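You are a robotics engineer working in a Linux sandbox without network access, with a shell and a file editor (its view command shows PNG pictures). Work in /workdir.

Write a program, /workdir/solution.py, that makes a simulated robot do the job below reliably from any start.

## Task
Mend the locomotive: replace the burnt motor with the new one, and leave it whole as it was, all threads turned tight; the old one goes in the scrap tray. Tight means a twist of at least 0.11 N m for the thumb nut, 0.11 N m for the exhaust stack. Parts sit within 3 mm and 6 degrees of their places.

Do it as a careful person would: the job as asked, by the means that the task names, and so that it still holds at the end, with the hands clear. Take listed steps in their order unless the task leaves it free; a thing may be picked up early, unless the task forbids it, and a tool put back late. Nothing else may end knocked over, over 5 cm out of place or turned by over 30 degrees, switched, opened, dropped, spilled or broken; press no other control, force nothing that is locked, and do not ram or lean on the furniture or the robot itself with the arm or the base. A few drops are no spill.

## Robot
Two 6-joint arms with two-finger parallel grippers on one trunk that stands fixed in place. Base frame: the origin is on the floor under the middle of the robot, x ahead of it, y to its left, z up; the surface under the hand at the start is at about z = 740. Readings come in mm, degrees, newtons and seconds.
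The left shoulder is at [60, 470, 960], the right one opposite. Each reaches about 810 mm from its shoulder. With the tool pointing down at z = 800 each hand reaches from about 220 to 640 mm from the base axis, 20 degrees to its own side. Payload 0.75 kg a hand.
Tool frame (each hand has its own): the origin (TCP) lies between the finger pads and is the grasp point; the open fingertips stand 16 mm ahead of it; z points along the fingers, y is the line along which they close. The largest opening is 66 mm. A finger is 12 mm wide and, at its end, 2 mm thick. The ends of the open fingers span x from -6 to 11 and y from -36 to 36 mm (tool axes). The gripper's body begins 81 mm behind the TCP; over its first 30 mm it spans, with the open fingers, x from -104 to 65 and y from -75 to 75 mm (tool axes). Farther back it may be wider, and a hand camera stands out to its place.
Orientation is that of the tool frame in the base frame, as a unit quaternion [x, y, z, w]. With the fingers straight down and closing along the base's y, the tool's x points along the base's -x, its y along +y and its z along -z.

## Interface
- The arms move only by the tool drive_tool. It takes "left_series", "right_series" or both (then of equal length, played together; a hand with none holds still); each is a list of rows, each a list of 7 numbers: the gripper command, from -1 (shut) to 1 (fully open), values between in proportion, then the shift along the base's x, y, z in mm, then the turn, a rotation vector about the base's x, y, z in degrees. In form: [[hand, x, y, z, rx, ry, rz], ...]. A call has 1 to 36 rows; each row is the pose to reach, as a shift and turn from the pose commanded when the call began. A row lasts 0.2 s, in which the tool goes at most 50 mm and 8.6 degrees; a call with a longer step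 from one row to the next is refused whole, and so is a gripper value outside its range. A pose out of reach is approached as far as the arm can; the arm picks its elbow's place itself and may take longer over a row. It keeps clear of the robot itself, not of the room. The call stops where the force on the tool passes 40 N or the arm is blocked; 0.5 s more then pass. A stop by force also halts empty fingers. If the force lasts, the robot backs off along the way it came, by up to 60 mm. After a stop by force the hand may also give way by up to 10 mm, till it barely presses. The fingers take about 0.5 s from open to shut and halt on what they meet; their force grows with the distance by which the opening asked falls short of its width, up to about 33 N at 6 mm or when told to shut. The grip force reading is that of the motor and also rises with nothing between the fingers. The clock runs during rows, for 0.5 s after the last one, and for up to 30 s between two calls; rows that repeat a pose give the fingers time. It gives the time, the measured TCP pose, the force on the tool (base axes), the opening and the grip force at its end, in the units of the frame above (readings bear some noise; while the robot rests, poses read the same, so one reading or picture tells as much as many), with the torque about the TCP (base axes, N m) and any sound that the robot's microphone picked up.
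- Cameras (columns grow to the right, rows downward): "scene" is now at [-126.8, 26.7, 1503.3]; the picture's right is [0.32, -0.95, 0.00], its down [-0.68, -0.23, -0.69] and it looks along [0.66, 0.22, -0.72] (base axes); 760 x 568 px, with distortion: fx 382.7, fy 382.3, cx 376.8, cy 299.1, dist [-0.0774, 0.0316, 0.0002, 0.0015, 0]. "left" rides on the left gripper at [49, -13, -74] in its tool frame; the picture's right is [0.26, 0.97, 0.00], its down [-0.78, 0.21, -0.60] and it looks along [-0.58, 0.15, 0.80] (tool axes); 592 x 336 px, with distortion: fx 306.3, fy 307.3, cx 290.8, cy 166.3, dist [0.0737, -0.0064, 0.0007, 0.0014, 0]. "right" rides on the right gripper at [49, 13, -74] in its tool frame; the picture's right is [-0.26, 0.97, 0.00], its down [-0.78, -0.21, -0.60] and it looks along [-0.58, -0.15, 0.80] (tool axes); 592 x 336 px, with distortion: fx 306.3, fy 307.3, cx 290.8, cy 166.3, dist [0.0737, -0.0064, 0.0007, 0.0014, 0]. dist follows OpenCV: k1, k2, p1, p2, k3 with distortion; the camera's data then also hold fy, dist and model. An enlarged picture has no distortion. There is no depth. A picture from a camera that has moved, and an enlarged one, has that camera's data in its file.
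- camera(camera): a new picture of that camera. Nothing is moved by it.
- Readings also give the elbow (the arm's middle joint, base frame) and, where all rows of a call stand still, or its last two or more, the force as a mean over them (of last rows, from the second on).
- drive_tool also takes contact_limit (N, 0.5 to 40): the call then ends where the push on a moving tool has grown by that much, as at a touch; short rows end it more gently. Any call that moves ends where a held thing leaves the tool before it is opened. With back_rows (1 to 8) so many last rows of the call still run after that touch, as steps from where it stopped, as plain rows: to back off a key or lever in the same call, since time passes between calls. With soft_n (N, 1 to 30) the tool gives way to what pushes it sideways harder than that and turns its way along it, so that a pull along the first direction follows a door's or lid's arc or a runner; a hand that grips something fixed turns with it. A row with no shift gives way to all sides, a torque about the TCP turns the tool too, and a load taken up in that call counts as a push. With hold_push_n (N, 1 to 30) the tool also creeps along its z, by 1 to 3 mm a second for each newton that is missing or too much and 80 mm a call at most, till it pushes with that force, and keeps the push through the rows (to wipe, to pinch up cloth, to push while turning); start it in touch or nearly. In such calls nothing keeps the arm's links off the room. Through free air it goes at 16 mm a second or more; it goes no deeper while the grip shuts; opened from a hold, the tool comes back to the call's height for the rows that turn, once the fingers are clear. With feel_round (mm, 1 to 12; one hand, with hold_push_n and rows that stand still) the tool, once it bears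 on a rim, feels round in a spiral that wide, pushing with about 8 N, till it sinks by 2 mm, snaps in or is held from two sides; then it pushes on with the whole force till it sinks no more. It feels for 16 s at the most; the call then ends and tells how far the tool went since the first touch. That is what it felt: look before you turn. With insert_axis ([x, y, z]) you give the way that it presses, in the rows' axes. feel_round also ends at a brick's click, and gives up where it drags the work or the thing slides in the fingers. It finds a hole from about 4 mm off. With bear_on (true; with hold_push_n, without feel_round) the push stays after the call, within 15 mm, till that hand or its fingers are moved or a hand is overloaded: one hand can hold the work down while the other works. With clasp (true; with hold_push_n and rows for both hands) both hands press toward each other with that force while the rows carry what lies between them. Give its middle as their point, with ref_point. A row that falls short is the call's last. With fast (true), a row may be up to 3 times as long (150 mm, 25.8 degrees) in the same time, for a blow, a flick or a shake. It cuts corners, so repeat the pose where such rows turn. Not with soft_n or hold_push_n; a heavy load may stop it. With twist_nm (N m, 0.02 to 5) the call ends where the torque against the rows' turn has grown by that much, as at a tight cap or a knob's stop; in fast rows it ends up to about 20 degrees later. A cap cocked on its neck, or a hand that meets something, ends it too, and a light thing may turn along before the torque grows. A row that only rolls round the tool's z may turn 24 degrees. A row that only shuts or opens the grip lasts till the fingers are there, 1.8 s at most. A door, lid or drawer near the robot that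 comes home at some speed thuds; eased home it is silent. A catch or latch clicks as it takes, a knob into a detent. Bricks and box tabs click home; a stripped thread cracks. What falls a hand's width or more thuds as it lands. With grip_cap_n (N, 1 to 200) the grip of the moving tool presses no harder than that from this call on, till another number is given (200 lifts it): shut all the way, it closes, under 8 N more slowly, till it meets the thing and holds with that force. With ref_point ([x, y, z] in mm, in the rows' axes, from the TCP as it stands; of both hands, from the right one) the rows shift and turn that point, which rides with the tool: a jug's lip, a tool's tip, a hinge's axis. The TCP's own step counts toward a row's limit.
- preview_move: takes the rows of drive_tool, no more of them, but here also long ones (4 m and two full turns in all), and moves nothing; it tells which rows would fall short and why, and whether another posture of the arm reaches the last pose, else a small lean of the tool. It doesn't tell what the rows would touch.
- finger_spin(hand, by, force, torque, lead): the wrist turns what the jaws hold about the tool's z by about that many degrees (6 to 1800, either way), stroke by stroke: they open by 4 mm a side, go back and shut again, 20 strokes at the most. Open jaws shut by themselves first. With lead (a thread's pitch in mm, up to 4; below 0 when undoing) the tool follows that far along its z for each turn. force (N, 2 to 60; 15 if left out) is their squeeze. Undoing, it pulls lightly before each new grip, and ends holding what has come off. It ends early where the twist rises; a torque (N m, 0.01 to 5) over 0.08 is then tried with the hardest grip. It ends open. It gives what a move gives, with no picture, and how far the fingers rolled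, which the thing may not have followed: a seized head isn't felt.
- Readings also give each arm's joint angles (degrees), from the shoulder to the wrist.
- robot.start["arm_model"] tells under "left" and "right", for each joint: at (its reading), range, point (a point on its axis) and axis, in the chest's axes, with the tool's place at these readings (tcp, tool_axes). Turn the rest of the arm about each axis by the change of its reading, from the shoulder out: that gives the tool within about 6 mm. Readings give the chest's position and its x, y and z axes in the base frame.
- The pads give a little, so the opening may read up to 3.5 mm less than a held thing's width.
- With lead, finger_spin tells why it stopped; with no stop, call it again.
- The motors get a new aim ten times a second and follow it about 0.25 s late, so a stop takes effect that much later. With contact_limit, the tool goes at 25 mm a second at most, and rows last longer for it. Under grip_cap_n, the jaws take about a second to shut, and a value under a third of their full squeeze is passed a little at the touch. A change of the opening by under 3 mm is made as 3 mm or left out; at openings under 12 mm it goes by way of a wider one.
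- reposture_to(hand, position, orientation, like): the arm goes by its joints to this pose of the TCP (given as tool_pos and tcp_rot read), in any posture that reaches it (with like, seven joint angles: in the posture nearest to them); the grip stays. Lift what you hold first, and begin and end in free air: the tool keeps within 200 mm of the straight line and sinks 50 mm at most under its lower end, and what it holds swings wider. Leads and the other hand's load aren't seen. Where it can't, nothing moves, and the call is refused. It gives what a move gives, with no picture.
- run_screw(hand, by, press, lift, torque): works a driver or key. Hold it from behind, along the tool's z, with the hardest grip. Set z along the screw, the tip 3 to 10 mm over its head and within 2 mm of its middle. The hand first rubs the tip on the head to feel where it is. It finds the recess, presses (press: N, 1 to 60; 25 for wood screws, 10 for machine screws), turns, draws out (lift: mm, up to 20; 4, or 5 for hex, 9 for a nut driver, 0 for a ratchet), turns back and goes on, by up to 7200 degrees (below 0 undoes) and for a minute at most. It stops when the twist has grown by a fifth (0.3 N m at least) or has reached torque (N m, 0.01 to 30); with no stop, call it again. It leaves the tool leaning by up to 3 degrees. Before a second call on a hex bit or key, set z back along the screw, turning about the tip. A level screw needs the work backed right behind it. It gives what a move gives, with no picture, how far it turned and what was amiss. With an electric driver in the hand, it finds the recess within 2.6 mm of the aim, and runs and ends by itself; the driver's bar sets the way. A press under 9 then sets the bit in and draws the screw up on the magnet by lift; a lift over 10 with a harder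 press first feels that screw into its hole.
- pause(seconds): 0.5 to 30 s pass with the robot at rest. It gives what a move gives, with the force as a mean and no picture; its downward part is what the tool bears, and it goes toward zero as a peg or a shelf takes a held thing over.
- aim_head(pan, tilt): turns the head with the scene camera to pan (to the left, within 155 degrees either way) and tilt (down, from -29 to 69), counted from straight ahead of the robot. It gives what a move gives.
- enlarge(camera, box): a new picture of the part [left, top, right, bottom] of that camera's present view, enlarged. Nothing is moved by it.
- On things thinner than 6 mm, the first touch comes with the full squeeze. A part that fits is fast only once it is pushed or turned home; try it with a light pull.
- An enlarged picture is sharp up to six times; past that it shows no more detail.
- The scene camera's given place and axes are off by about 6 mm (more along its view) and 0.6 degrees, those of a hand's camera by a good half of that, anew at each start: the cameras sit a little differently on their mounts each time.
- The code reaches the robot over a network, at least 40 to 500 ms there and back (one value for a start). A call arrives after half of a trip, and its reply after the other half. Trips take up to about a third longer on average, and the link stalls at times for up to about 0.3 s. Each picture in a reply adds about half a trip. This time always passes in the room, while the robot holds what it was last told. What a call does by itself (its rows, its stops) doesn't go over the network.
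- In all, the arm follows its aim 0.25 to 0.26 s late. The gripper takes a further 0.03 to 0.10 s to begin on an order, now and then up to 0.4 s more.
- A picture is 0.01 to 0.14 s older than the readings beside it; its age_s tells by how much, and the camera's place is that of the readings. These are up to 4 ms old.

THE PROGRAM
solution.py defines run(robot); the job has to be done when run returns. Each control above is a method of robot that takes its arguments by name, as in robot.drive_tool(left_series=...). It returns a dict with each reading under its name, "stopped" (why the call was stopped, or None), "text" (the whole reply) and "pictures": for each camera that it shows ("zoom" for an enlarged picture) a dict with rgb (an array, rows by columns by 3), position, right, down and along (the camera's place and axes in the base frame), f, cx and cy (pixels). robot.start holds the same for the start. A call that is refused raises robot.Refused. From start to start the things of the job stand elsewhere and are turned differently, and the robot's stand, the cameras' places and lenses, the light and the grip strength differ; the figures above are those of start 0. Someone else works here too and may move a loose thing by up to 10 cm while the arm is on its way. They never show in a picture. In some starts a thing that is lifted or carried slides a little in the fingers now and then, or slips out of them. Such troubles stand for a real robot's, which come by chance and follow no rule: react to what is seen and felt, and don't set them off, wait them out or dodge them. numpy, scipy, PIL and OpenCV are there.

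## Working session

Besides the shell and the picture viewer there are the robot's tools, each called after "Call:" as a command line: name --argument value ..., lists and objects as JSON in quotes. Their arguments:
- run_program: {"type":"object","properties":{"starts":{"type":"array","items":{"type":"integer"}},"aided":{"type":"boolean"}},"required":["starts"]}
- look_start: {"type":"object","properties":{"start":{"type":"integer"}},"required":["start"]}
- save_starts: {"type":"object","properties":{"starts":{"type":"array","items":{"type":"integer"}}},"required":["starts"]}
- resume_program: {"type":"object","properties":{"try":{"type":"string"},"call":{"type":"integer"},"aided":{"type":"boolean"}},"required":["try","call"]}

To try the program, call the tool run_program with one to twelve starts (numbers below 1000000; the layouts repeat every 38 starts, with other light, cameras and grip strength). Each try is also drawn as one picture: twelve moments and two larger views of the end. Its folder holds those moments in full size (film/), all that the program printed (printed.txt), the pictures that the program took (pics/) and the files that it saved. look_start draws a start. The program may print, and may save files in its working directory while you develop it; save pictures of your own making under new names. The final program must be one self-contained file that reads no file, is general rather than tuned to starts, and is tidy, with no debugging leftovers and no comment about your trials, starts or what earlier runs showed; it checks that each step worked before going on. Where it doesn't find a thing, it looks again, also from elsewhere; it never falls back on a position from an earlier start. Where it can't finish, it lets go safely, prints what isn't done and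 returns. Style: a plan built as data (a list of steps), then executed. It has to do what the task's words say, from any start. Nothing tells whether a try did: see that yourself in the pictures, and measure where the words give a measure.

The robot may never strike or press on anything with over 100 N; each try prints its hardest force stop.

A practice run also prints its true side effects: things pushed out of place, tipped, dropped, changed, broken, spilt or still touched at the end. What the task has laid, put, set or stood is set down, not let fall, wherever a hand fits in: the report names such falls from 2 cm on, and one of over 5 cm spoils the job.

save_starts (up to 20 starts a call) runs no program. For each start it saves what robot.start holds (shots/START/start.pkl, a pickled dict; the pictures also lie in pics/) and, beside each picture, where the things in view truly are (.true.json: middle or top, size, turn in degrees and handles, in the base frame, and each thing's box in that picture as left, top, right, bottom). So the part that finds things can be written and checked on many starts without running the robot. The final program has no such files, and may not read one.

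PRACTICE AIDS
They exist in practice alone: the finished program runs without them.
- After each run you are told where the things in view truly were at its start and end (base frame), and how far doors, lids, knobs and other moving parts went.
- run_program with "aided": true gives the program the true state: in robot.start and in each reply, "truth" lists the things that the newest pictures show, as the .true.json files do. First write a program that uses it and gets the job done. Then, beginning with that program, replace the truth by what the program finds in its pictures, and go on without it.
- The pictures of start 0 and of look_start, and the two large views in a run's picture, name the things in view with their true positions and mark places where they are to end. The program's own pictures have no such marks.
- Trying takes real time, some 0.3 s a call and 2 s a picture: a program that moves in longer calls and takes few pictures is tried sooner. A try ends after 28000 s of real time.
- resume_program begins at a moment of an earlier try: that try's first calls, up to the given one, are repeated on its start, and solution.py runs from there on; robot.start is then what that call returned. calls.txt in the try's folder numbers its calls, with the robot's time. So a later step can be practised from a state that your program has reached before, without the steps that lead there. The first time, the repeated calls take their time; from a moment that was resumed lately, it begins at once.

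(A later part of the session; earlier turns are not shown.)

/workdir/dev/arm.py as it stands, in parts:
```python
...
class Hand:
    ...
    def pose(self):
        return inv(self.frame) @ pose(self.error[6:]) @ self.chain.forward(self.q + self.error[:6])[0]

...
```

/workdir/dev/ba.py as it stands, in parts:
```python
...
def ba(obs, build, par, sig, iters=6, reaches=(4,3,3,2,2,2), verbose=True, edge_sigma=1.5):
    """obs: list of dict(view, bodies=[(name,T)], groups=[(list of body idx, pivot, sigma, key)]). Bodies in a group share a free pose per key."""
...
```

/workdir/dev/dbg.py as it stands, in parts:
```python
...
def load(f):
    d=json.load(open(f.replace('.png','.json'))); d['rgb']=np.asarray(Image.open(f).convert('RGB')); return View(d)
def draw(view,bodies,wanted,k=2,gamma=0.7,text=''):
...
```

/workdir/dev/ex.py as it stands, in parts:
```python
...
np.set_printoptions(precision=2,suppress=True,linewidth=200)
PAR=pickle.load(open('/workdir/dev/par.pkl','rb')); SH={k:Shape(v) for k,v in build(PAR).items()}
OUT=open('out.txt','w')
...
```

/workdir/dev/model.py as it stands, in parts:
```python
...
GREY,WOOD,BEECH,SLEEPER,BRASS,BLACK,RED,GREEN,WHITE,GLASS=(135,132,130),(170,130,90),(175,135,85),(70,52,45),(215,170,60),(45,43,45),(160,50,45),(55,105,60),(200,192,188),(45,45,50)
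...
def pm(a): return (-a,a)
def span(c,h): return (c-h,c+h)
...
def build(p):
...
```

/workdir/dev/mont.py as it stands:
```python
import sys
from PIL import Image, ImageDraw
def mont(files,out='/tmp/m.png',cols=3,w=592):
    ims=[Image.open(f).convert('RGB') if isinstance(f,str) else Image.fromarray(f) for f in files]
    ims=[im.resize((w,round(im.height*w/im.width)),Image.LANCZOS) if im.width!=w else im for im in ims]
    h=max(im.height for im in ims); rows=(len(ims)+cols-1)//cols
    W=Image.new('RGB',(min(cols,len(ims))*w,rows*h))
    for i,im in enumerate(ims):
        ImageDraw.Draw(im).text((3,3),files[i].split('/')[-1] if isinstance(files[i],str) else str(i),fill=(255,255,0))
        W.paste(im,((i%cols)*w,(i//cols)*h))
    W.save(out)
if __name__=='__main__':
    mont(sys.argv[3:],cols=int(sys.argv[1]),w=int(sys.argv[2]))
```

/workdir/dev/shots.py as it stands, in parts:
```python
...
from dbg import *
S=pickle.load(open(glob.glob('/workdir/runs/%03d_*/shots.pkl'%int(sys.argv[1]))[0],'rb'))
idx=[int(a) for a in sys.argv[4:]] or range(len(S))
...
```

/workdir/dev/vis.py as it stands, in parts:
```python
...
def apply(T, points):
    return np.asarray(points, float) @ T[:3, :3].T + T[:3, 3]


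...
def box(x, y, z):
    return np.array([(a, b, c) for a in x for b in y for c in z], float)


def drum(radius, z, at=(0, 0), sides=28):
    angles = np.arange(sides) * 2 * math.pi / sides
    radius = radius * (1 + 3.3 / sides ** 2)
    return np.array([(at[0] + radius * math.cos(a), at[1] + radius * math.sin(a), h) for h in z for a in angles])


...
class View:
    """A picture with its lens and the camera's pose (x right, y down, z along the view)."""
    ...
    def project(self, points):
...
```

View /tmp/m.png

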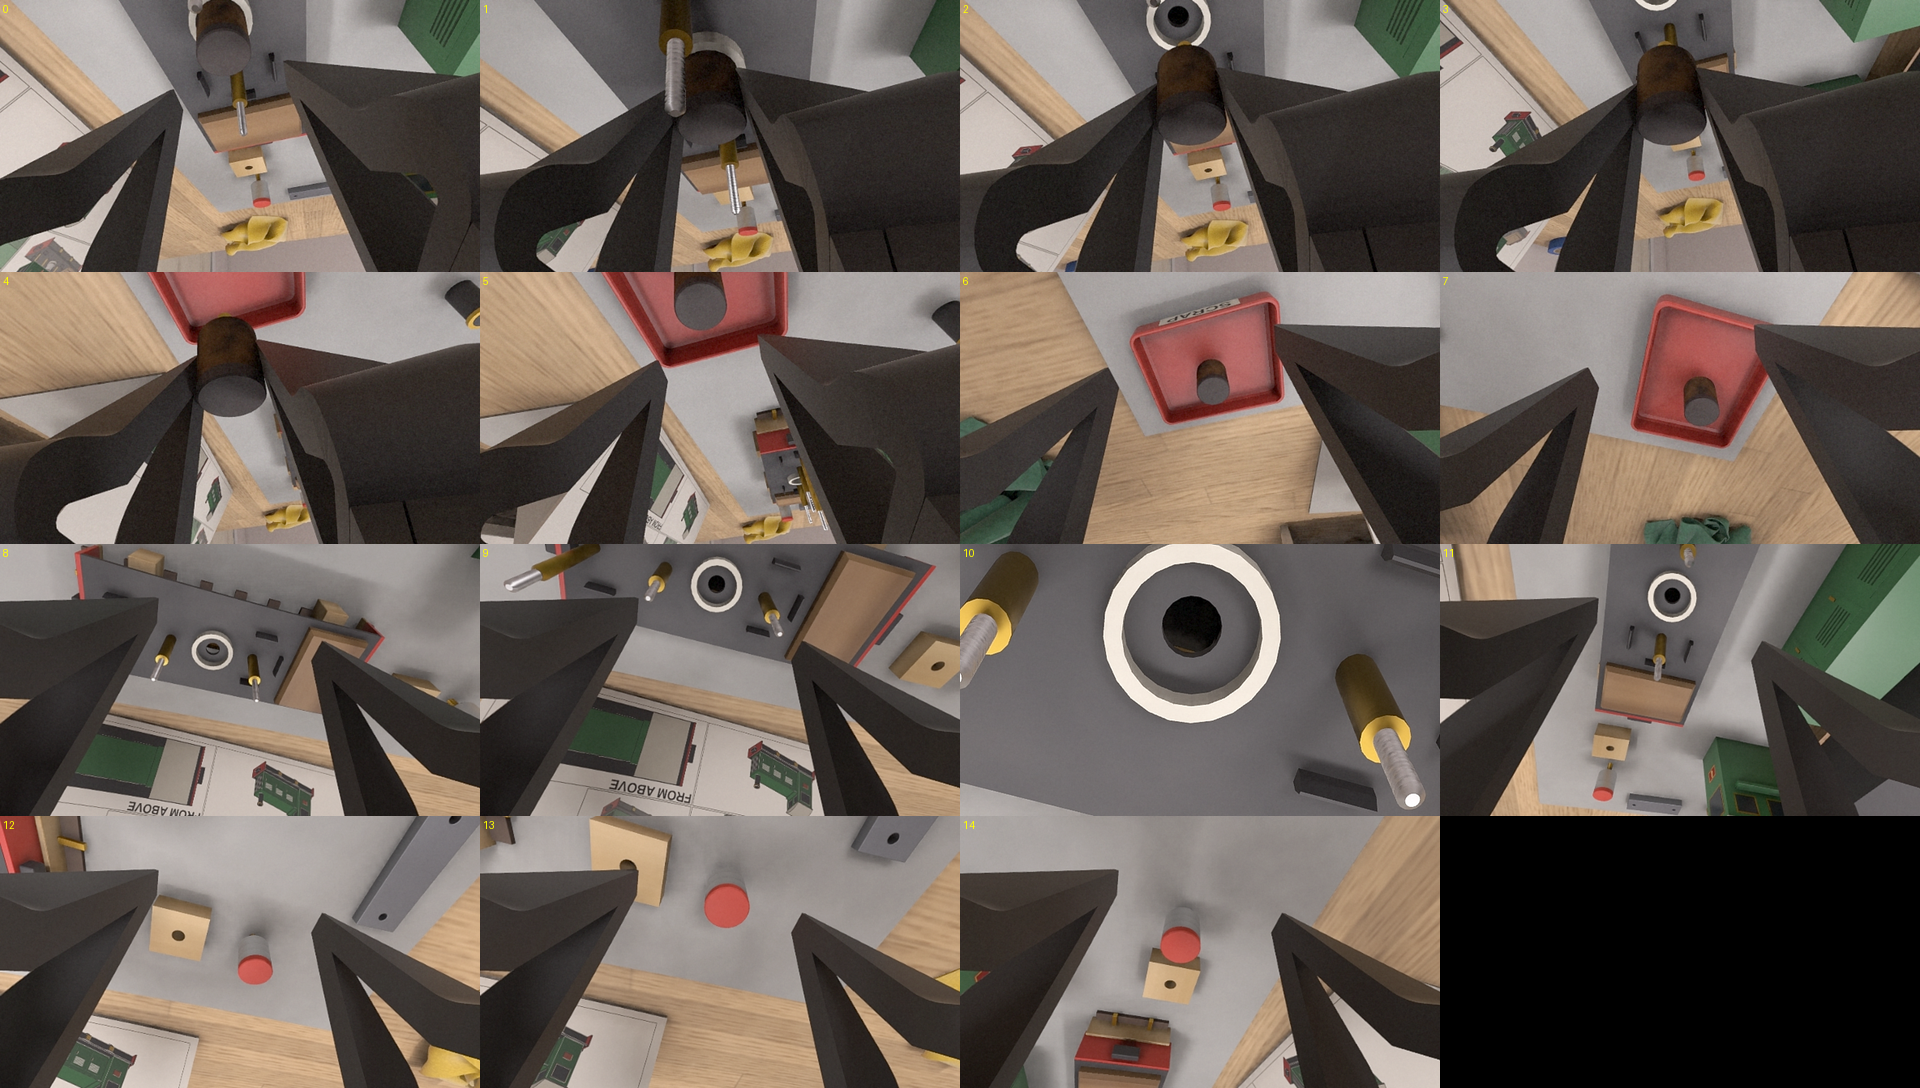

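```bash
cd /workdir; cat >> dev/dbg.py <<'E'
def shots(n):
    import glob
    S=pickle.load(open(glob.glob('/workdir/runs/%03d_*/shots.pkl'%n)[0],'rb'))
    for s in S: s['view']=View(s['pic']); s['view'].pose=s['pose']
    return S
def ortho(v,z,xr,yr,k=6,g=.7):
    xs=np.arange(xr[1],xr[0],-1/k); ys=np.arange(yr[1],yr[0],-1/k)
    P=np.stack([*np.meshgrid(xs,ys,indexing='ij'),np.full((len(xs),len(ys)),z)],-1)
    u=v.project(P).astype(np.float32); im=cv2.remap((255*(v.rgb/255.)**g).astype('uint8'),u[...,0],u[...,1],cv2.INTER_CUBIC)
    for y in range(int(yr[0])//10*10+10,int(yr[1]),10):
        c=int((yr[1]-y)*k); im[::4,c]=(0,255,255); cv2.putText(im,str(y),(c+2,im.shape[0]-5),0,.4,(255,255,0),1)
    for x in range(int(xr[0])//10*10+10,int(xr[1]),10):
        r=int((xr[1]-x)*k); im[r,::4]=(0,255,255); cv2.putText(im,str(x),(2,r-2),0,.4,(255,255,0),1)
    return im
E
python3 - <<'E'
import sys; sys.path.insert(0,'dev')
from dbg import *
S=shots(26); A=shots(25)
mont([ortho(s['view'],794,(-48,48),(-112,112),4,.55) for s in (S[10],S[11],S[13],S[14],A[5],A[6])],cols=2,w=896)
E
```

```text
(no output)
```

View /tmp/m.png

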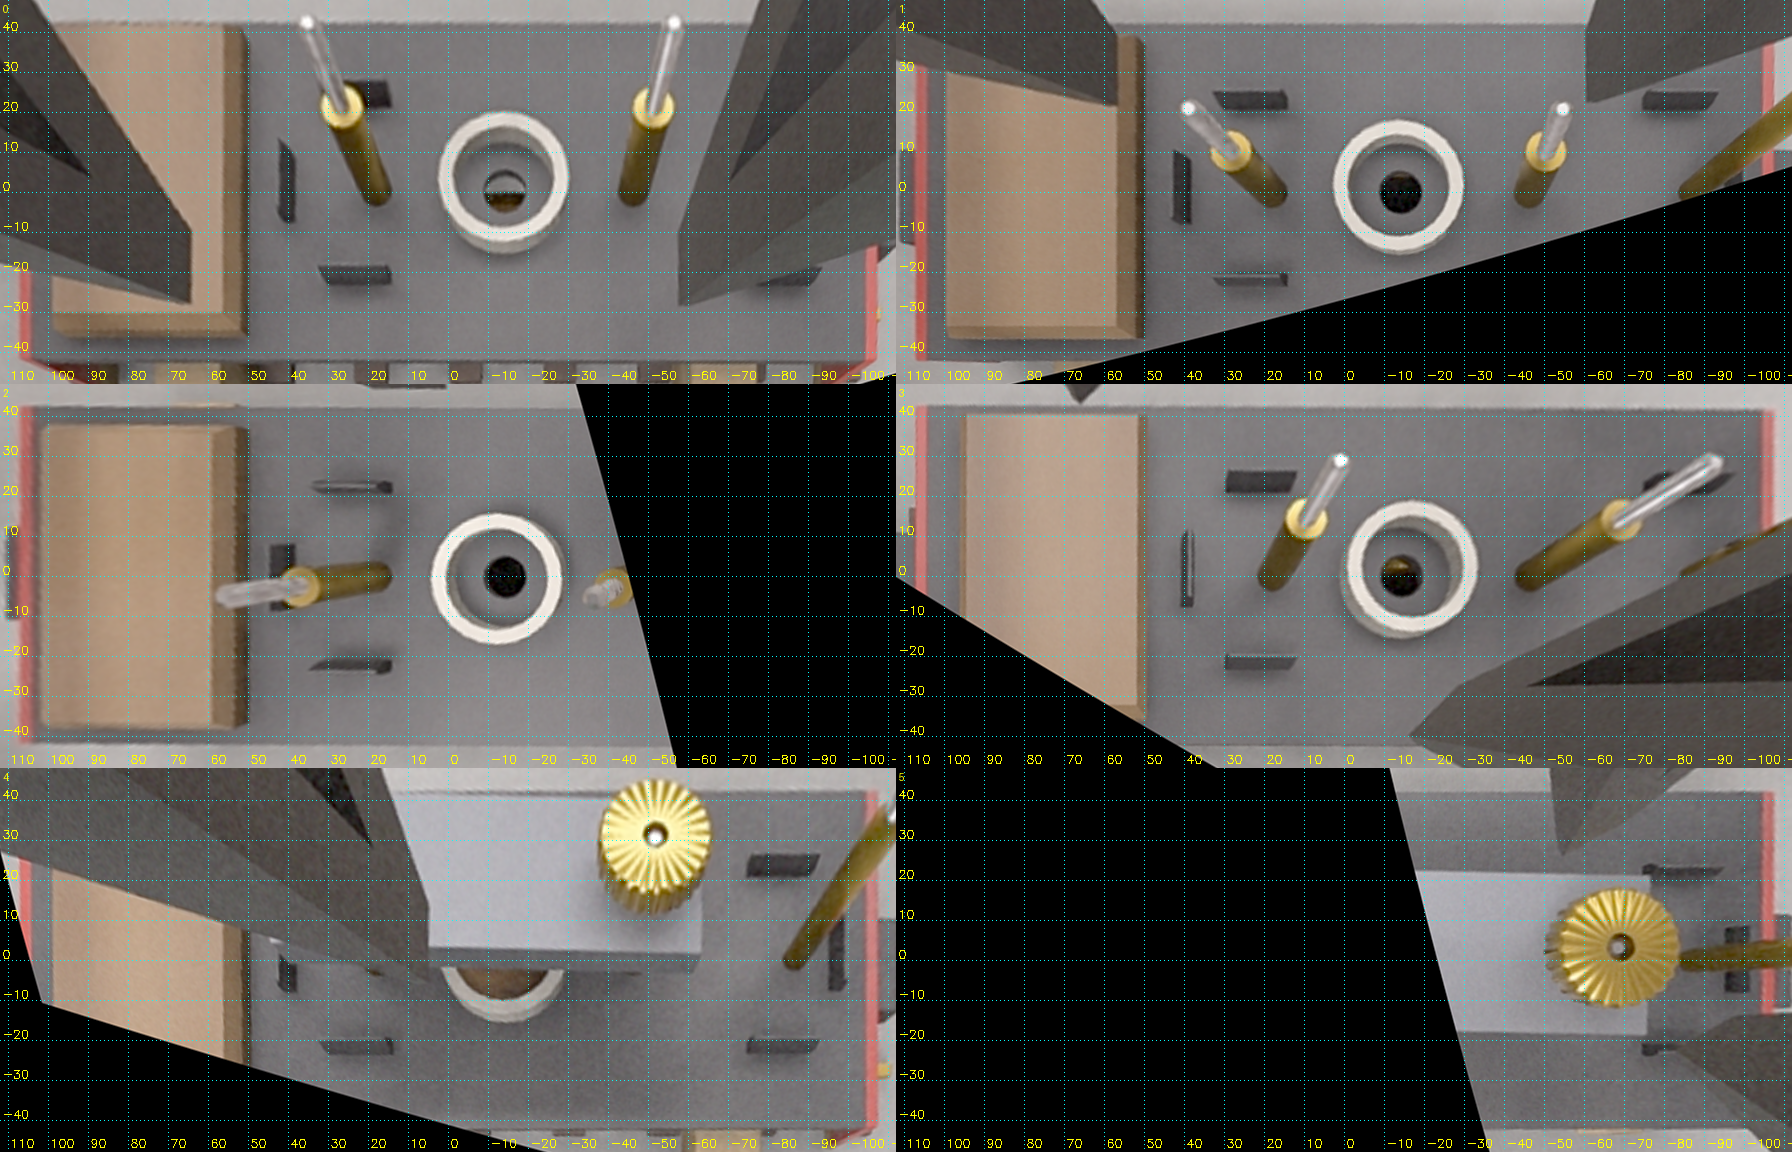

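```bash
cd /workdir; cat > dev/model2.py <<'E'
from model import *
import model, pickle
P1=pickle.load(open('/workdir/dev/par.pkl','rb'))
PAR2=dict(P1, box=36,bo0=50,bo1=94,boz=804,boc=4,lgx=22,lgw=1.5,lg0=22,lg1=-83,lgl=8,lgz=800,le0=40,le1=-97,rgo=15.6,rgi=12.4,rgz=801,hr=5,pr=3.8,pz=823,str=2.2,stz2=844.5,lr=2.8,lz=850,lz2=866.5,my=-14,
 blx=15,bly=42,blh=3.2,blz0=824,blz1=834,nr=9.8,nz0=838,nz1=846,nc=5,nh=2.3,mr=12,mz0=794,mz1=821,mz2=824,pr2=4,trx=45,try_=55,trz=774,trw=4,trc=5,bhr=4.5)
PAR2.update(bkx=15,bky=185)
DECK=(85,84,90); BALL=(150,150,165)
def ring(r0,r1,z,at,n=16):
    a=np.arange(n+1)*2*math.pi/n; k=1+3.3/n**2
    return [np.array([(at[0]+k*r*math.cos(t),at[1]+k*r*math.sin(t),h) for t in a[i:i+2] for r in (r0,r1) for h in z]) for i in range(n)]
def build2(p):
    o=model.build(p); g=type('P',(),p)
    o['block']=[o['board'].pop(),(drum(g.bhr,(g.bkz-1,g.bkz+.05),(g.bkx,g.bky),12),(70,50,30))]
    C=o['chassis']; C[0]=(C[0][0],DECK)
    c=g.boc
    C+=[(np.vstack([box(pm(g.box),(g.bo0,g.bo1),(794,)),box(pm(g.box-c),(g.bo0+c,g.bo1-c),(g.boz,))]),(170,128,90))]
    for s in (-1,1):
        C+=[(box(span(s*g.lgx,g.lgw),span(y,g.lgl),(794,g.lgz)),BLACK) for y in (g.lg0,g.lg1)]
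        C+=[(drum(g.pr,(794,g.pz),(0,g.my+32*s),12),(125,92,25)),(drum(g.str,(g.pz,g.stz2),(0,g.my+32*s),10),(160,155,150))]
    C+=[(box(pm(g.lgl),span(y,g.lgw),(794,g.lgz)),BLACK) for y in (g.le0,g.le1)]
    C+=[(w,(225,218,205)) for w in ring(g.rgi,g.rgo,(794,g.rgz),(0,g.my))]
    C+=[(drum(g.hr,(793,794.05),(0,g.my),14),(15,15,15)),(drum(g.lr,(794,g.lz),(0,g.sy),12),(125,92,25)),(drum(g.str,(g.lz,g.lz2),(0,g.sy),10),(160,155,150))]
    o['ballast']=[(box(pm(g.blx),span(-14,g.bly),(g.blz0,g.blz1)),BALL)]+[(drum(g.blh,(833,g.blz1+.05),(0,-14+32*s),12),(50,50,55)) for s in (-1,1)]
    o['nut']=[(drum(g.nr,(g.nz0,g.nz1)),(200,155,45)),(drum(g.nc,(834,g.nz0),sides=14),(150,110,30)),(drum(g.nh,(845,g.nz1+.05),sides=12),(70,45,12))]
    for n,can,cap in (('old',(75,50,32),(75,70,72)),('new',(165,160,158),(200,70,60))):
        o[n]=[(drum(g.mr,(g.mz0,g.mz1),(0,-14)),can),(drum(g.mr,(g.mz1,g.mz2),(0,-14)),cap),(drum(g.pr2,(779,g.mz0),(0,-14),12),(150,110,30))]
    def rr(x,y,c,z): return np.vstack([drum(c,z,(a*(x-c),b*(y-c)),8) for a in (-1,1) for b in (-1,1)])
    o['tray']=[(rr(g.trx,g.try_,g.trc,(752,g.trz)),(150,50,45))]
    return o
E
cat > dev/in_ba.py <<'E'
import sys; sys.path.insert(0,'/workdir/dev')
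from ba import *; from model2 import *
par=dict(PAR2); sig={k:1.5 for k in par if k not in P1}; sig.update(my=.2,nz1=.2,blz1=.2,mz2=.2,blx=.3,bly=.3,dx=.3,dy=.3,bx=.3,by=.3,sy=.3,boz=3,lgz=3,rgz=3,lz=6,bkx=6,bky=3,bkz=3,bkw=2,trx=0,try_=0,trz=0,trw=0,trc=0,chx=.5,chz=.5,chi=1,chy=.5,chw=.5)
obs=[]; I=np.eye(4); N0,N1=pose((0,18,0)),pose((0,-46,0))
def add(s,parts,extra=(),w=1):
    B=[('chassis',I),('board',I),('block',I)]; G=[([0],s['tool'][:3,3],[1,1,1,.3,.3,.3],len(obs)),([1,2],s['tool'][:3,3],[1.5,1.5,1.5,.5,.5,.5],(len(obs),'b'))]
    for n,T in parts: B.append((n,T)); G[0][0].append(len(B)-1)
    for n,T,sg in extra: B.append((n,T)); G.append(([len(B)-1],apply(T,(0,-14 if n!='nut' else 0,815)),sg,(len(obs),n)))
    B+=[('fp',s['tool']@pose([0,s['gap']/2,0])),('fm',s['tool']@pose([0,-s['gap']/2,0]))]
    obs.append(dict(view=s['view'],bodies=B,groups=G,w=w))
A,B,C=shots(20),shots(25),shots(26)
full=[('old',I),('ballast',I),('nut',N0),('nut',N1)]
for i in (4,5,7,8,10,11,13,14): add(A[i],full)
for i in (5,6,7): add(B[i],[full[0],full[1],full[3]])
for i in (13,14,15,16): add(B[i],full[:2])
for i in (22,23,24): add(B[i],full[:1])
for i in (0,1): add(C[i],full[:1])
NEW=('new',pose((22,248+14,752-779)),[3,3,.3,.1,.1,.1])
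for i in (10,11,12,13,14): add(C[i],[])
for i in (15,18): add(C[i],[],[NEW])
par,keys=ba(obs,build2,par,sig,iters=9,reaches=(8,6,5,4,3,3,2),verbose=True)
pickle.dump(par,open('dev/par2.pkl','wb'))
print(np.array([o['score'] for o in obs]))
mont([draw(o['view'],o['fitted'],list(range(len(o['fitted'])-2))) for o in [obs[i] for i in (1,9,15,21,22,25)]],cols=2,w=950)
E
time python3 dev/in_ba.py
```

```text
0 score 0.521
1 score 0.621
2 score 0.631
3 score 0.644
4 score 0.652
5 score 0.658
6 score 0.675
7 score 0.686
8 score 0.687
chy=72.81(±0.12), chw=8.80(±0.09), chx=45.83(±0.10), chi=30.04(±0.70), chz=779.23(±0.31), dx=42.26(±0.03), dy=104.22(±0.05), bx=41.82(±0.08), by=107.29(±0.06), sy=-86.17(±0.07), bky=190.66(±0.16), bkx=25.15(±0.11), bkw=20.15(±0.06), bkz=770.02(±0.14), box=36.74(±0.06), bo0=49.64(±0.05), bo1=94.92(±0.10), boz=803.25(±0.08), boc=2.45(±0.05), lgx=21.99(±0.03), lgw=1.43(±0.02), lg0=22.08(±0.06), lg1=-82.30(±0.12), lgl=8.07(±0.04), lgz=798.33(±0.10), le0=39.61(±0.07), le1=-96.32(±0.12), rgo=15.45(±0.02), rgi=12.30(±0.02), rgz=800.26(±0.07), hr=5.40(±0.03), pr=3.97(±0.01), pz=823.99(±0.11), str=2.00(±0.01), stz2=843.88(±0.14), lr=2.80(±0.03), lz=852.74(±0.21), lz2=867.35(±0.30), my=-14.01(±0.04), blx=14.88(±0.03), bly=42.01(±0.07), blh=3.12(±0.13), blz0=824.30(±0.18), blz1=833.85(±0.09), nr=10.03(±0.03), nz0=837.91(±0.17), nz1=845.81(±0.10), nc=5.66(±0.73), nh=2.32(±0.06), mr=12.05(±0.04), mz0=794.61(±0.96), mz1=819.27(±0.19), mz2=823.89(±0.13), pr2=3.77(±0.97), bhr=4.72(±0.13)
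[0.66 0.74 0.81 0.54 0.58 0.55 0.79 0.76 0.68 0.66 0.78 0.66 0.59 0.75 0.75 0.67 0.57 0.8  0.73 0.75 0.67 0.81 0.61 0.57 0.8  0.73 0.73]
real	0m22.198s
user	0m37.703s
sys	0m0.765s
```

View /tmp/m.png

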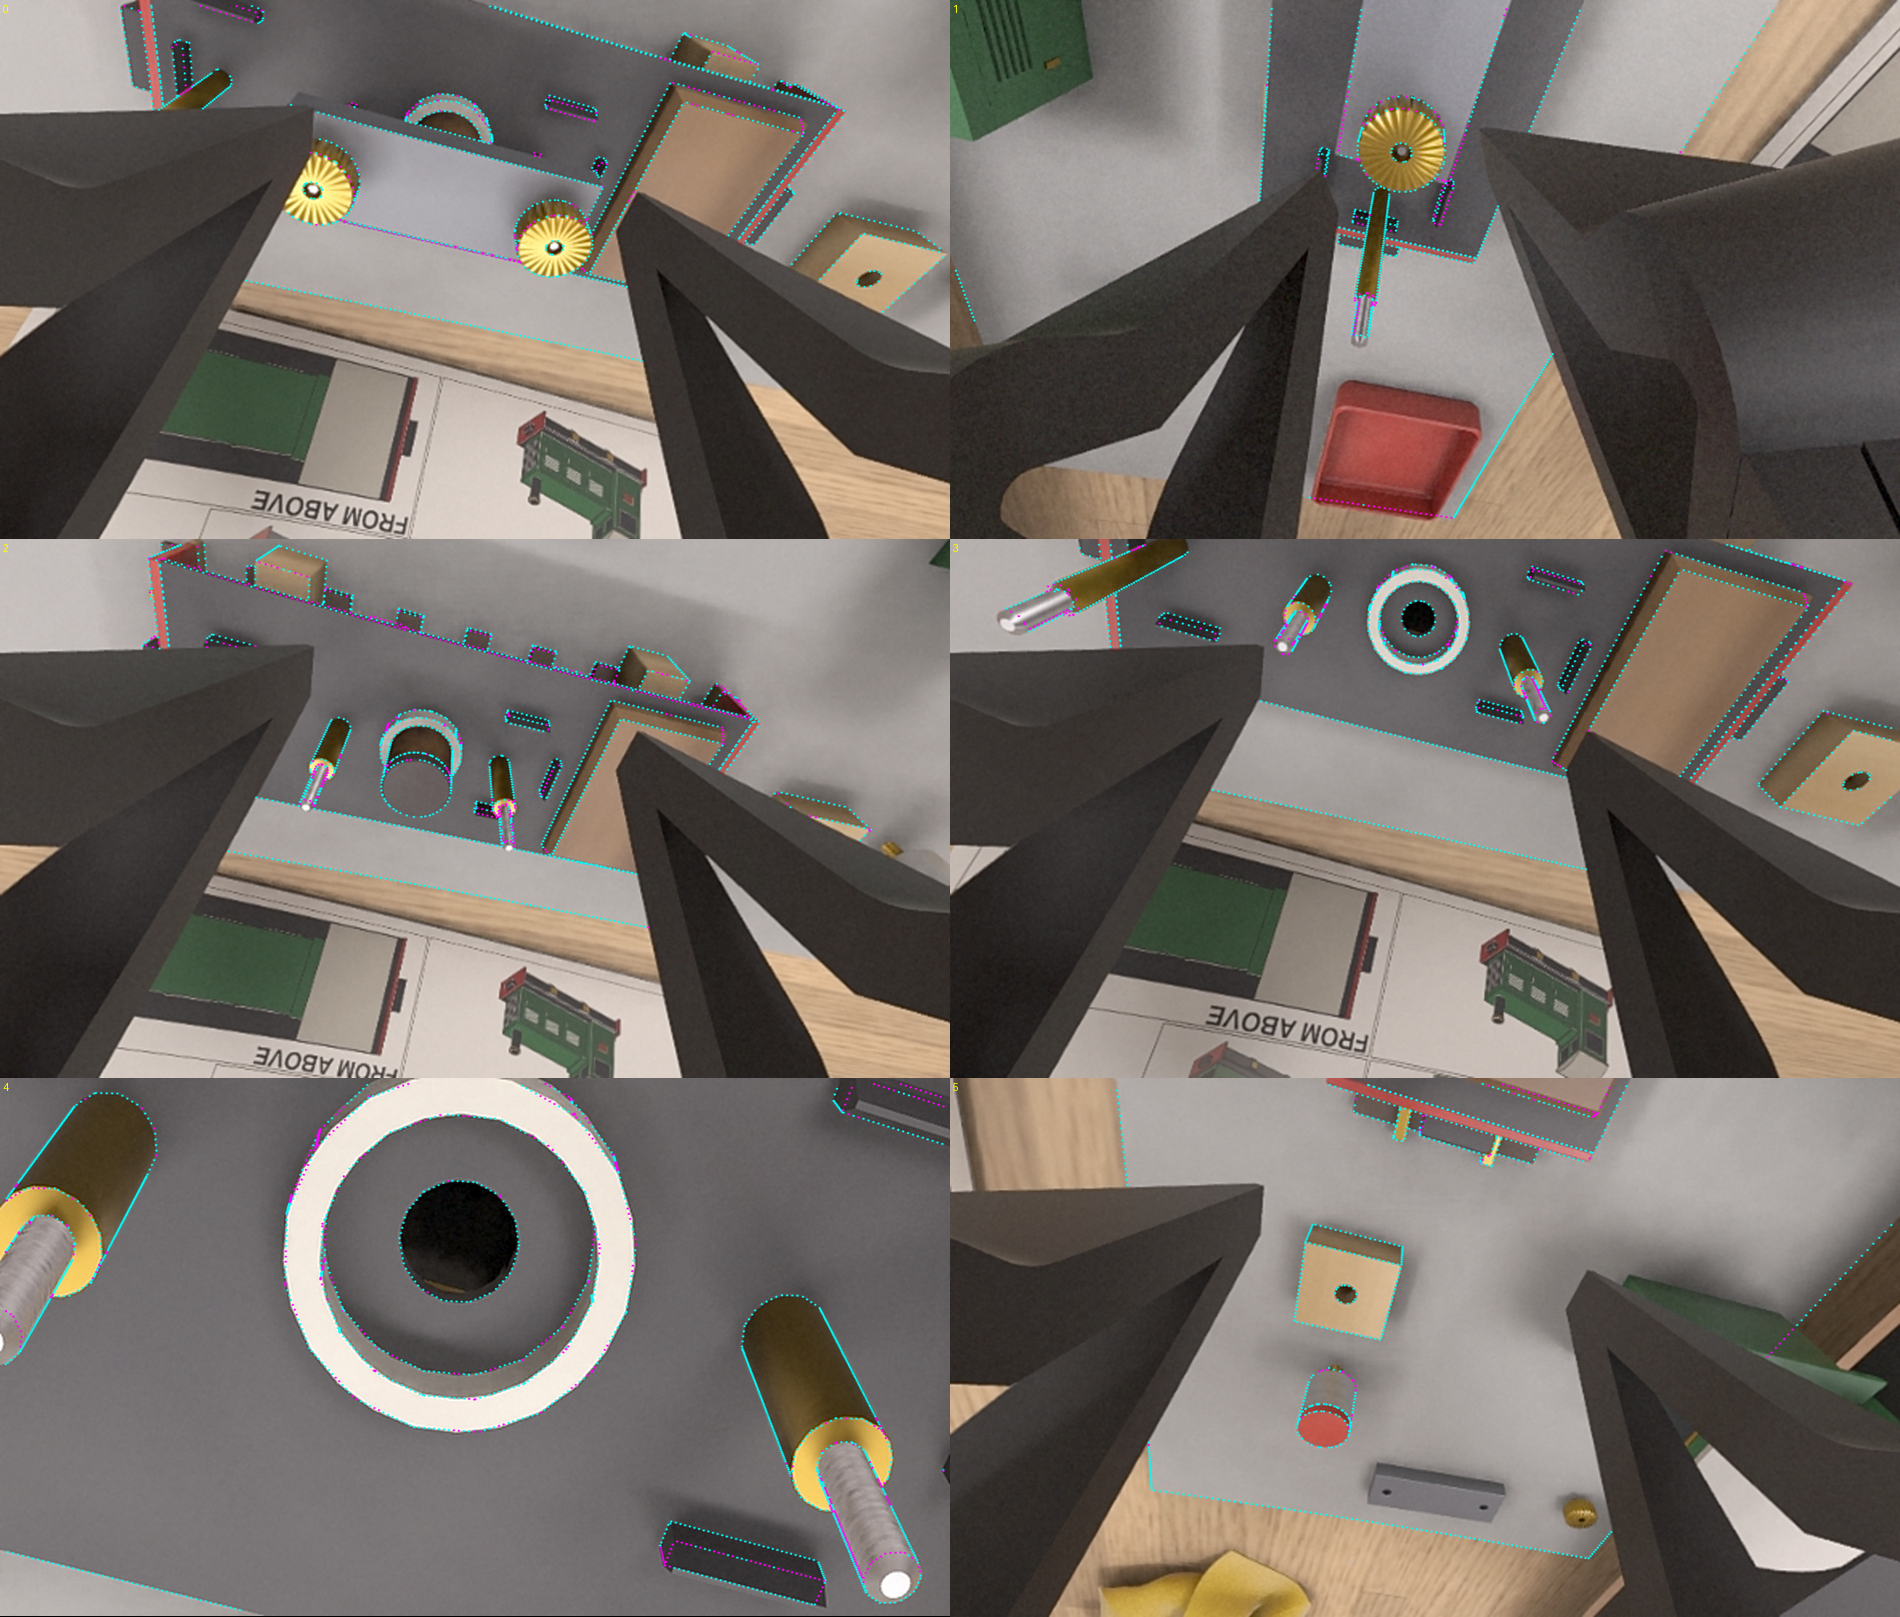

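```bash
cd /workdir
python3 - <<'E'
import sys,json,glob; sys.path.insert(0,'dev')
from dbg import *
tops={}
for f in sorted(glob.glob('shots/*/pics/000_*.true.json')):
    d=json.load(open(f)); d=d if isinstance(d,list) else d.get('things',d)
    for t in d:
        z=t.get('top_z') or (t.get('foot_top_z') or [0,0])[1]
        if 'centre' in t: tops.setdefault(t['name'],[]).append((z,t['centre'][0],t['centre'][1]))
for k,v in tops.items(): v=np.array(v); print(k,len(v),v.min(0),v.max(0))
ims=[]
for n in (15,16,19,20):
    try: S=shots(n)
    except Exception as ex: print(n,ex); continue
    print(n,[(i,s['tag']) for i,s in enumerate(S)])
S=shots(15); A=shots(20); B=shots(19)
mont([(255*(s['pic']['rgb']/255.)**.75).astype('uint8') for s in S[-4:]+A[:4]+B[:4]],cols=4,w=480)
E
```

```text
new motor 60 [781. 355. 141.] [797. 556. 360.]
engine bonnet 60 [ 856.  385. -123.] [856. 485.  77.]
locomotive cab 60 [898. 385. -27.] [898. 485. 173.]
exhaust stack 60 [ 889.  385. -181.] [889. 485.  19.]
scrap tray 60 [ 774.  435. -385.] [ 774.  535. -185.]
locomotive chassis 60 [868. 385. -95.] [868. 485. 105.]
locomotive project board 60 [780. 350. -95.] [780. 450. 105.]
locomotive leaflet 48 [1005.  627. -119.] [1005.  706.   97.]
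15 [(0, ''), (1, ''), (2, 'cab held'), (3, 'cab up'), (4, 'cab up'), (5, 'cab up'), (6, 'cab up')]
16 [(0, 'parked cab'), (1, 'boss'), (2, 'boss'), (3, ''), (4, ''), (5, 'round stack'), (6, 'grip stack'), (7, ''), (8, '')]
19 [(0, 'stack held'), (1, 'stack held'), (2, 'stud'), (3, 'stack parked'), (4, 'stud'), (5, 'stud'), (6, 'stud'), (7, 'bonnet'), (8, 'bonnet'), (9, 'grip bonnet'), (10, 'bonnet up'), (11, 'bonnet up'), (12, 'bonnet up'), (13, 'bonnet up')]
20 [(0, 'bonnet'), (1, 'bonnet'), (2, 'grip bonnet'), (3, 'bonnet up'), (4, 'inside'), (5, 'inside'), (6, 'inside'), (7, 'inside'), (8, 'inside'), (9, 'inside'), (10, 'inside'), (11, 'inside'), (12, 'inside'), (13, 'inside'), (14, 'inside')]
```

View /tmp/m.png

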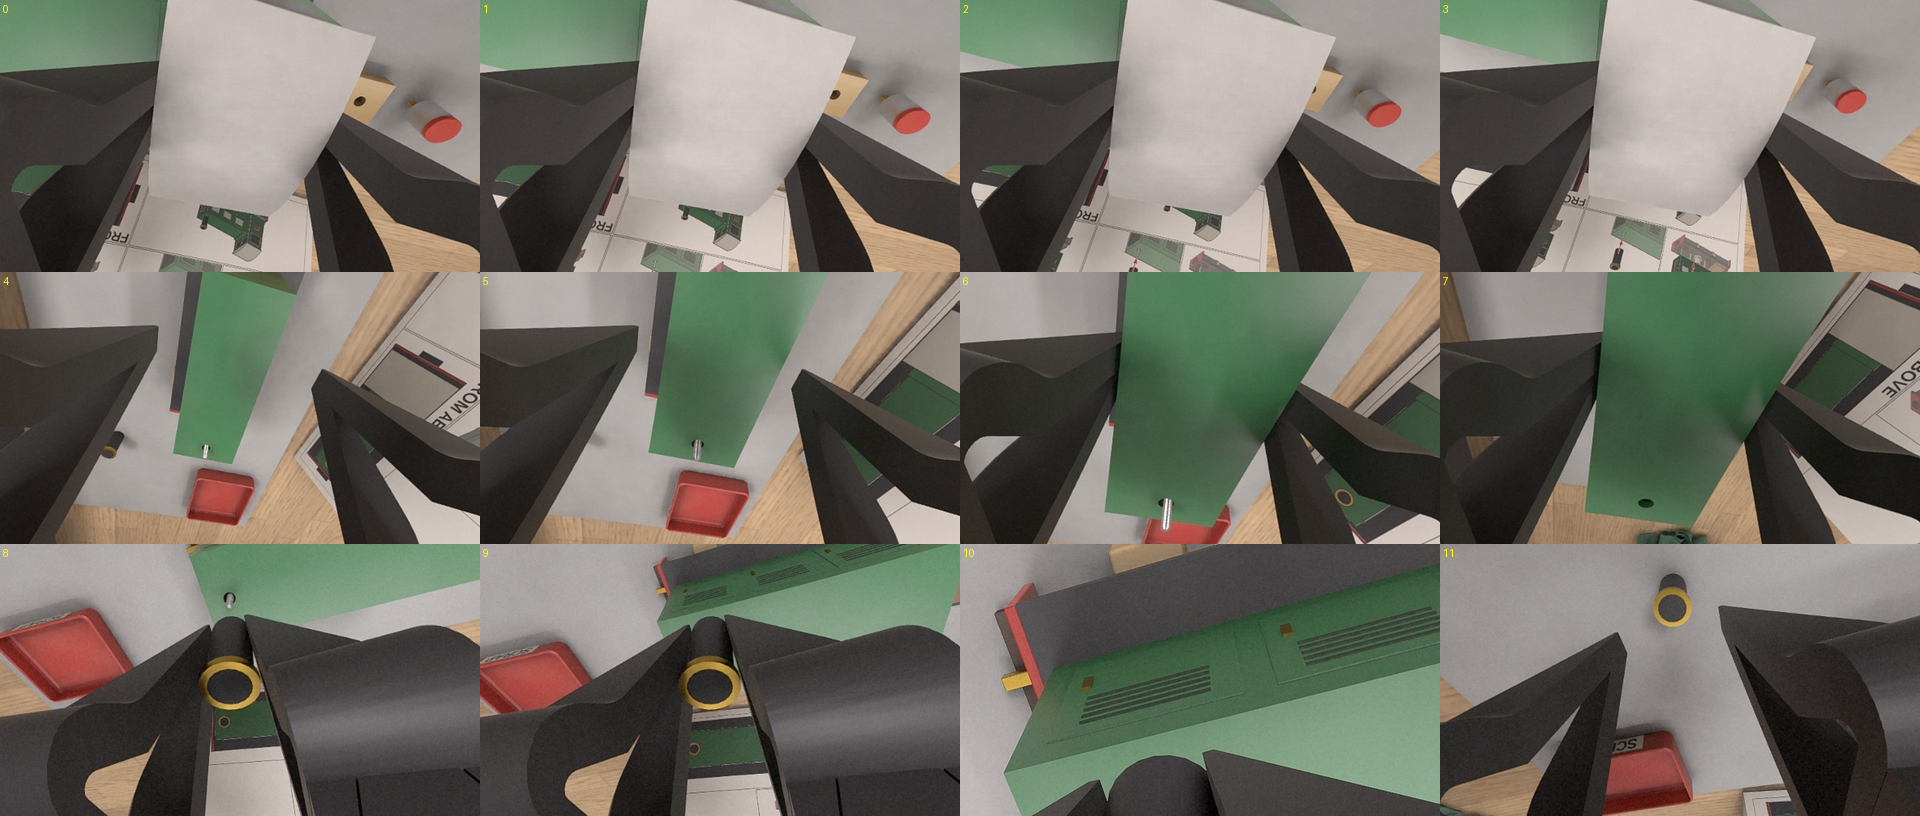

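```bash
cd /workdir; python3 - <<'E'
import sys,json,glob; sys.path.insert(0,'dev')
from dbg import *
S=shots(26)
for i in (11,12): print({k:v for k,v in S[i]['pic'].items() if k!='rgb'})
for f in sorted(glob.glob('shots/*/pics/000_scene.true.json')):
    d=json.load(open(f)); d=d if isinstance(d,list) else d.get('things',d); t={a['name']:a for a in d if 'centre' in a}
    c=np.array(t['locomotive chassis']['centre']); l=t.get('locomotive leaflet')
    print(f[6:8],c[:2],(np.array(l['centre'])-c)[:2] if l else '',l['size'] if l else '',l['yaw'] if l else '',(np.array(t['new motor']['centre'])-c)[:2],t['new motor']['tilt'],t['new motor']['yaw'],[k for k in t if not any(w in k for w in('loco','motor','tray','stack','bonnet'))])
st=pickle.load(open('runs/start11.pkl','rb')); print([k for k in st])
E
cut -c1-200 runs/017_start11/out.txt | tail -8; cut -c1-220 runs/018_start11/out.txt | tail -22
```

```text
{'position': array([339.8,  31.2, 958. ]), 'right': array([-0.29,  0.96, -0.01]), 'down': array([0.79, 0.24, 0.56]), 'along': array([ 0.54,  0.16, -0.83]), 'f': 306.3, 'cx': 290.8, 'cy': 166.3, 'fy': 307.3, 'dist': array([ 0.07, -0.01,  0.  ,  0.  ,  0.  ]), 'model': 'radial', 'age_s': 0.048}
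{'position': array([339.9,  31.1, 958. ]), 'right': array([-0.29,  0.96, -0.01]), 'down': array([0.79, 0.24, 0.56]), 'along': array([ 0.54,  0.16, -0.83]), 'f': 1074.8, 'cx': 281.7, 'cy': 506.5, 'age_s': 0.018}
0/ [435. 105.] [270. -30.] [420.0, 193.0, 265.0] -89.0 [ -2. 255.] 0 -34.0 []
1/ [435.  55.] [265.  10.] [420.0, 193.0, 265.0] -86.0 [ 10. 282.] 0 40.0 []
10 [385. -45.] [242.   3.] [420.0, 193.0, 265.0] -87.0 [ 92. 242.] 0 22.0 []
11 [385.  55.] [259.  13.] [420.0, 193.0, 265.0] -96.0 [ 22. 248.] 0 -78.0 []
12 [435.   5.] [271.   2.] [420.0, 193.0, 265.0] -95.0 [ 44. 231.] 0 152.0 []
13 [435.  55.]    [-63. 206.] 0 -70.0 []
14 [385. -95.] [272. -24.] [420.0, 193.0, 265.0] -94.0 [-24. 248.] 0 160.0 []
15 [385. -45.] [262.  21.] [420.0, 193.0, 265.0] -93.0 [ 85. 201.] 0 167.0 []
16 [385.  55.] [246.  12.] [420.0, 193.0, 265.0] -91.0 [ 46. 243.] 0 -124.0 []
17 [435. 105.] [257.  -8.] [420.0, 193.0, 265.0] -85.0 [ 59. 233.] 0 -16.0 []
18 [435. -45.] [255.   4.] [420.0, 193.0, 265.0] -92.0 [ 42. 228.] 0 17.0 []
19 [385.  55.] [266. -18.] [420.0, 193.0, 265.0] -96.0 [ 71. 279.] 0 -93.0 []
2/ [435. -95.] [258. -12.] [420.0, 193.0, 265.0] -88.0 [ 52. 236.] 0 122.0 []
3/ [485. -45.]    [ 71. 217.] 0 137.0 []
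4/ [435. -45.]    [ 84. 204.] 90 -90.0 []
5/ [385. -45.] [277.  20.] [420.0, 193.0, 265.0] -91.0 [-30. 259.] 0 -90.0 []
6/ [435.   5.]    [-10. 254.] 0 100.0 []
7/ [435. -95.] [256. -19.] [420.0, 193.0, 265.0] -85.0 [ 73. 261.] 0 -156.0 []
8/ [385. -95.] [252.  17.] [420.0, 193.0, 265.0] -87.0 [ 13. 280.] 0 -153.0 []
9/ [385.   5.] [266. -34.] [420.0, 193.0, 265.0] -92.0 [-22. 217.] 0 -100.0 []
['stopped', 'text', 'time', 'left_tool_pos', 'left_tcp_rot', 'left_contact_force', 'left_moment', 'left_finger_gap', 'left_grasp_force', 'left_joint angles', 'left_elbow', 'right_tool_pos', 'right_tcp_rot', 'right_contact_force', 'right_moment', 'right_finger_gap', 'right_grasp_force', 'right_joint angles', 'right_elbow', 'chest position', 'chest axes', 'head pan, tilt', 'pictures', 'arm_model']
[{'name': 'exhaust stack', 'centre': [384.0, -32.0, 873.0], 'size': [19.0, 19.0, 33.0], 'yaw': -50.0, 'tilt': 0, 'foot_top_z': [856.0, 889.0]}]
   STOP finger_spin the arm has no room for the strokes
{'by': -360} [ -1.06 -85.79 874.62] gap 14.4 32.8 F [4.4 6.5 1.3] [0.0, 0.12, -0.09] | fingers rolled: -308.0 / strokes: 7 / stopped: the arm has no room for the strokes
283.2 [54.2, 44.3, 0.0, 57.0, -1.8, 78.7, -124.0]
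[{'name': 'exhaust stack', 'centre': [384.0, -31.0, 873.0], 'size': [19.0, 19.0, 33.0], 'yaw': -108.0, 'tilt': 0, 'foot_top_z': [857.0, 890.0]}]
{'by': -360, 'lead': -1} [  0.32 -84.4  874.58] gap 65.9 0.0 F [-2.8 -4.4 -0.1] [-0.06, 0.0, 0.05] | fingers rolled: -33.0 / strokes: 4
353.0 [54.5, 45.7, 0.0, 54.4, -2.7, 80.9, -175.2]
[{'name': 'exhaust stack', 'centre': [384.0, -31.0, 873.0], 'size': [19.0, 19.0, 33.0], 'yaw': -70.0, 'tilt': 0, 'foot_top_z': [857.0, 890.0]}]
centred [  0.27 -86.37 876.82] gap 29.5 0.1 F [ 8.5 11.2 -0.1] [-0.06, -0.03, 0.1] | right joints allow a turn about the tool's z of: [40.0, -300.0]
stroke [ -1.33 -85.08 877.51] gap 14.0 33.5 F [ 4.3  6.5 -0.6] [0.21, -0.32, -0.08] | right joints allow a turn about the tool's z of: [300.0, -40.0]
[  54.25   46.     53.14   -1.71   82.69 -129.9 ] [([384.0, 27.0, 826.0], -90.0, 1, [794.0, 857.0]), ([384.0, -31.0, 874.0], 161.0, 1, [858.0, 891.0])]
centred [ -0.12 -86.07 875.71] gap 29.9 0.0 F [-0.1  0.4  0.1] [-0.05, 0.05, 0.02] | right joints allow a turn about the tool's z of: [40.0, -300.0]
stroke [  0.27 -85.88 876.6 ] gap 14.0 33.2 F [0.6 1.5 1. ] [0.22, -0.05, -0.12] | right joints allow a turn about the tool's z of: [300.0, -40.0]
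[  54.1    45.98   53.35   -1.8    82.35 -129.81] [([386.0, 26.0, 825.0], -90.0, 1, [794.0, 857.0]), ([386.0, -32.0, 874.0], 69.0, 1, [857.0, 890.0])]
centred [  0.26 -86.28 876.62] gap 29.9 0.1 F [6.7 6.7 0.3] [0.02, 0.02, 0.06] | right joints allow a turn about the tool's z of: [40.0, -300.0]
stroke [ -2.12 -86.16 877.14] gap 14.0 33.0 F [-6.7 -9.8  0. ] [0.13, -0.18, -0.03] | right joints allow a turn about the tool's z of: [300.0, -40.0]
[  53.97   45.06   54.93   -0.94   81.21 -130.29] [([384.0, 26.0, 825.0], -90.0, 0, [794.0, 856.0]), ([384.0, -32.0, 874.0], -24.0, 0, [858.0, 891.0])]
centred [  0.27 -86.19 877.8 ] gap 30.2 0.0 F [-4.9 -7.9 -0.8] [-0.11, -0.03, 0.08] | right joints allow a turn about the tool's z of: [40.0, -300.0]
stroke [ -0.12 -85.59 877.5 ] gap 14.4 33.0 F [1.6 1.2 2.1] [0.15, 0.18, -0.14] | right joints allow a turn about the tool's z of: [300.0, -40.0]
[  54.17   45.16   54.69   -1.88   81.01 -129.91] [([386.0, 26.0, 825.0], -90.0, 0, [794.0, 856.0]), ([386.0, -31.0, 875.0], -120.0, 0, [858.0, 891.0])]
centred [ -0.13 -86.28 876.9 ] gap 30.6 0.1 F [-5.4 -6.7 -0.9] [-0.06, 0.02, 0.08] | right joints allow a turn about the tool's z of: [40.0, -300.0]
stroke [  0.77 -84.49 878.39] gap 14.8 32.9 F [1.1 0.5 3.3] [0.12, 0.11, -0.12] | right joints allow a turn about the tool's z of: [300.0, -40.0]
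[  54.22   45.86   53.22   -2.01   82.16 -129.53] [([386.0, 27.0, 826.0], -90.0, 1, [794.0, 857.0]), ([386.0, -30.0, 876.0], 140.0, 1, [859.0, 893.0])]
centred [  0.27 -85.78 877.4 ] gap 29.9 0.0 F [-5.5 -7.  -1.8] [0.04, -0.04, 0.05] | right joints allow a turn about the tool's z of: [40.0, -300.0]
stroke [  0.17 -84.89 878.89] gap 14.8 33.5 F [2.2 2.2 0.9] [-0.08, 0.04, -0.12] | right joints allow a turn about the tool's z of: [300.0, -40.0]
[  54.28   45.98   52.9    -2.11   82.7  -129.65] [([385.0, 26.0, 825.0], -90.0, 0, [794.0, 856.0]), ([386.0, -30.0, 876.0], 37.0, 3, [859.0, 893.0])]
centred [  0.26 -86.39 876.69] gap 29.5 0.1 F [ 7.8 10.6 -0.1] [-0.03, 0.07, 0.05] | right joints allow a turn about the tool's z of: [40.0, -300.0]
stroke [ -2.24 -86.09 878.69] gap 14.0 32.9 F [-1.  -2.  -1.9] [0.05, 0.03, -0.05] | right joints allow a turn about the tool's z of: [300.0, -40.0]
[  54.44   45.6    53.65   -2.19   82.61 -130.  ] [([385.0, 26.0, 825.0], -90.0, 0, [794.0, 856.0]), ([384.0, -31.0, 877.0], -62.0, 3, [860.0, 894.0])]
== saved c call 137
```

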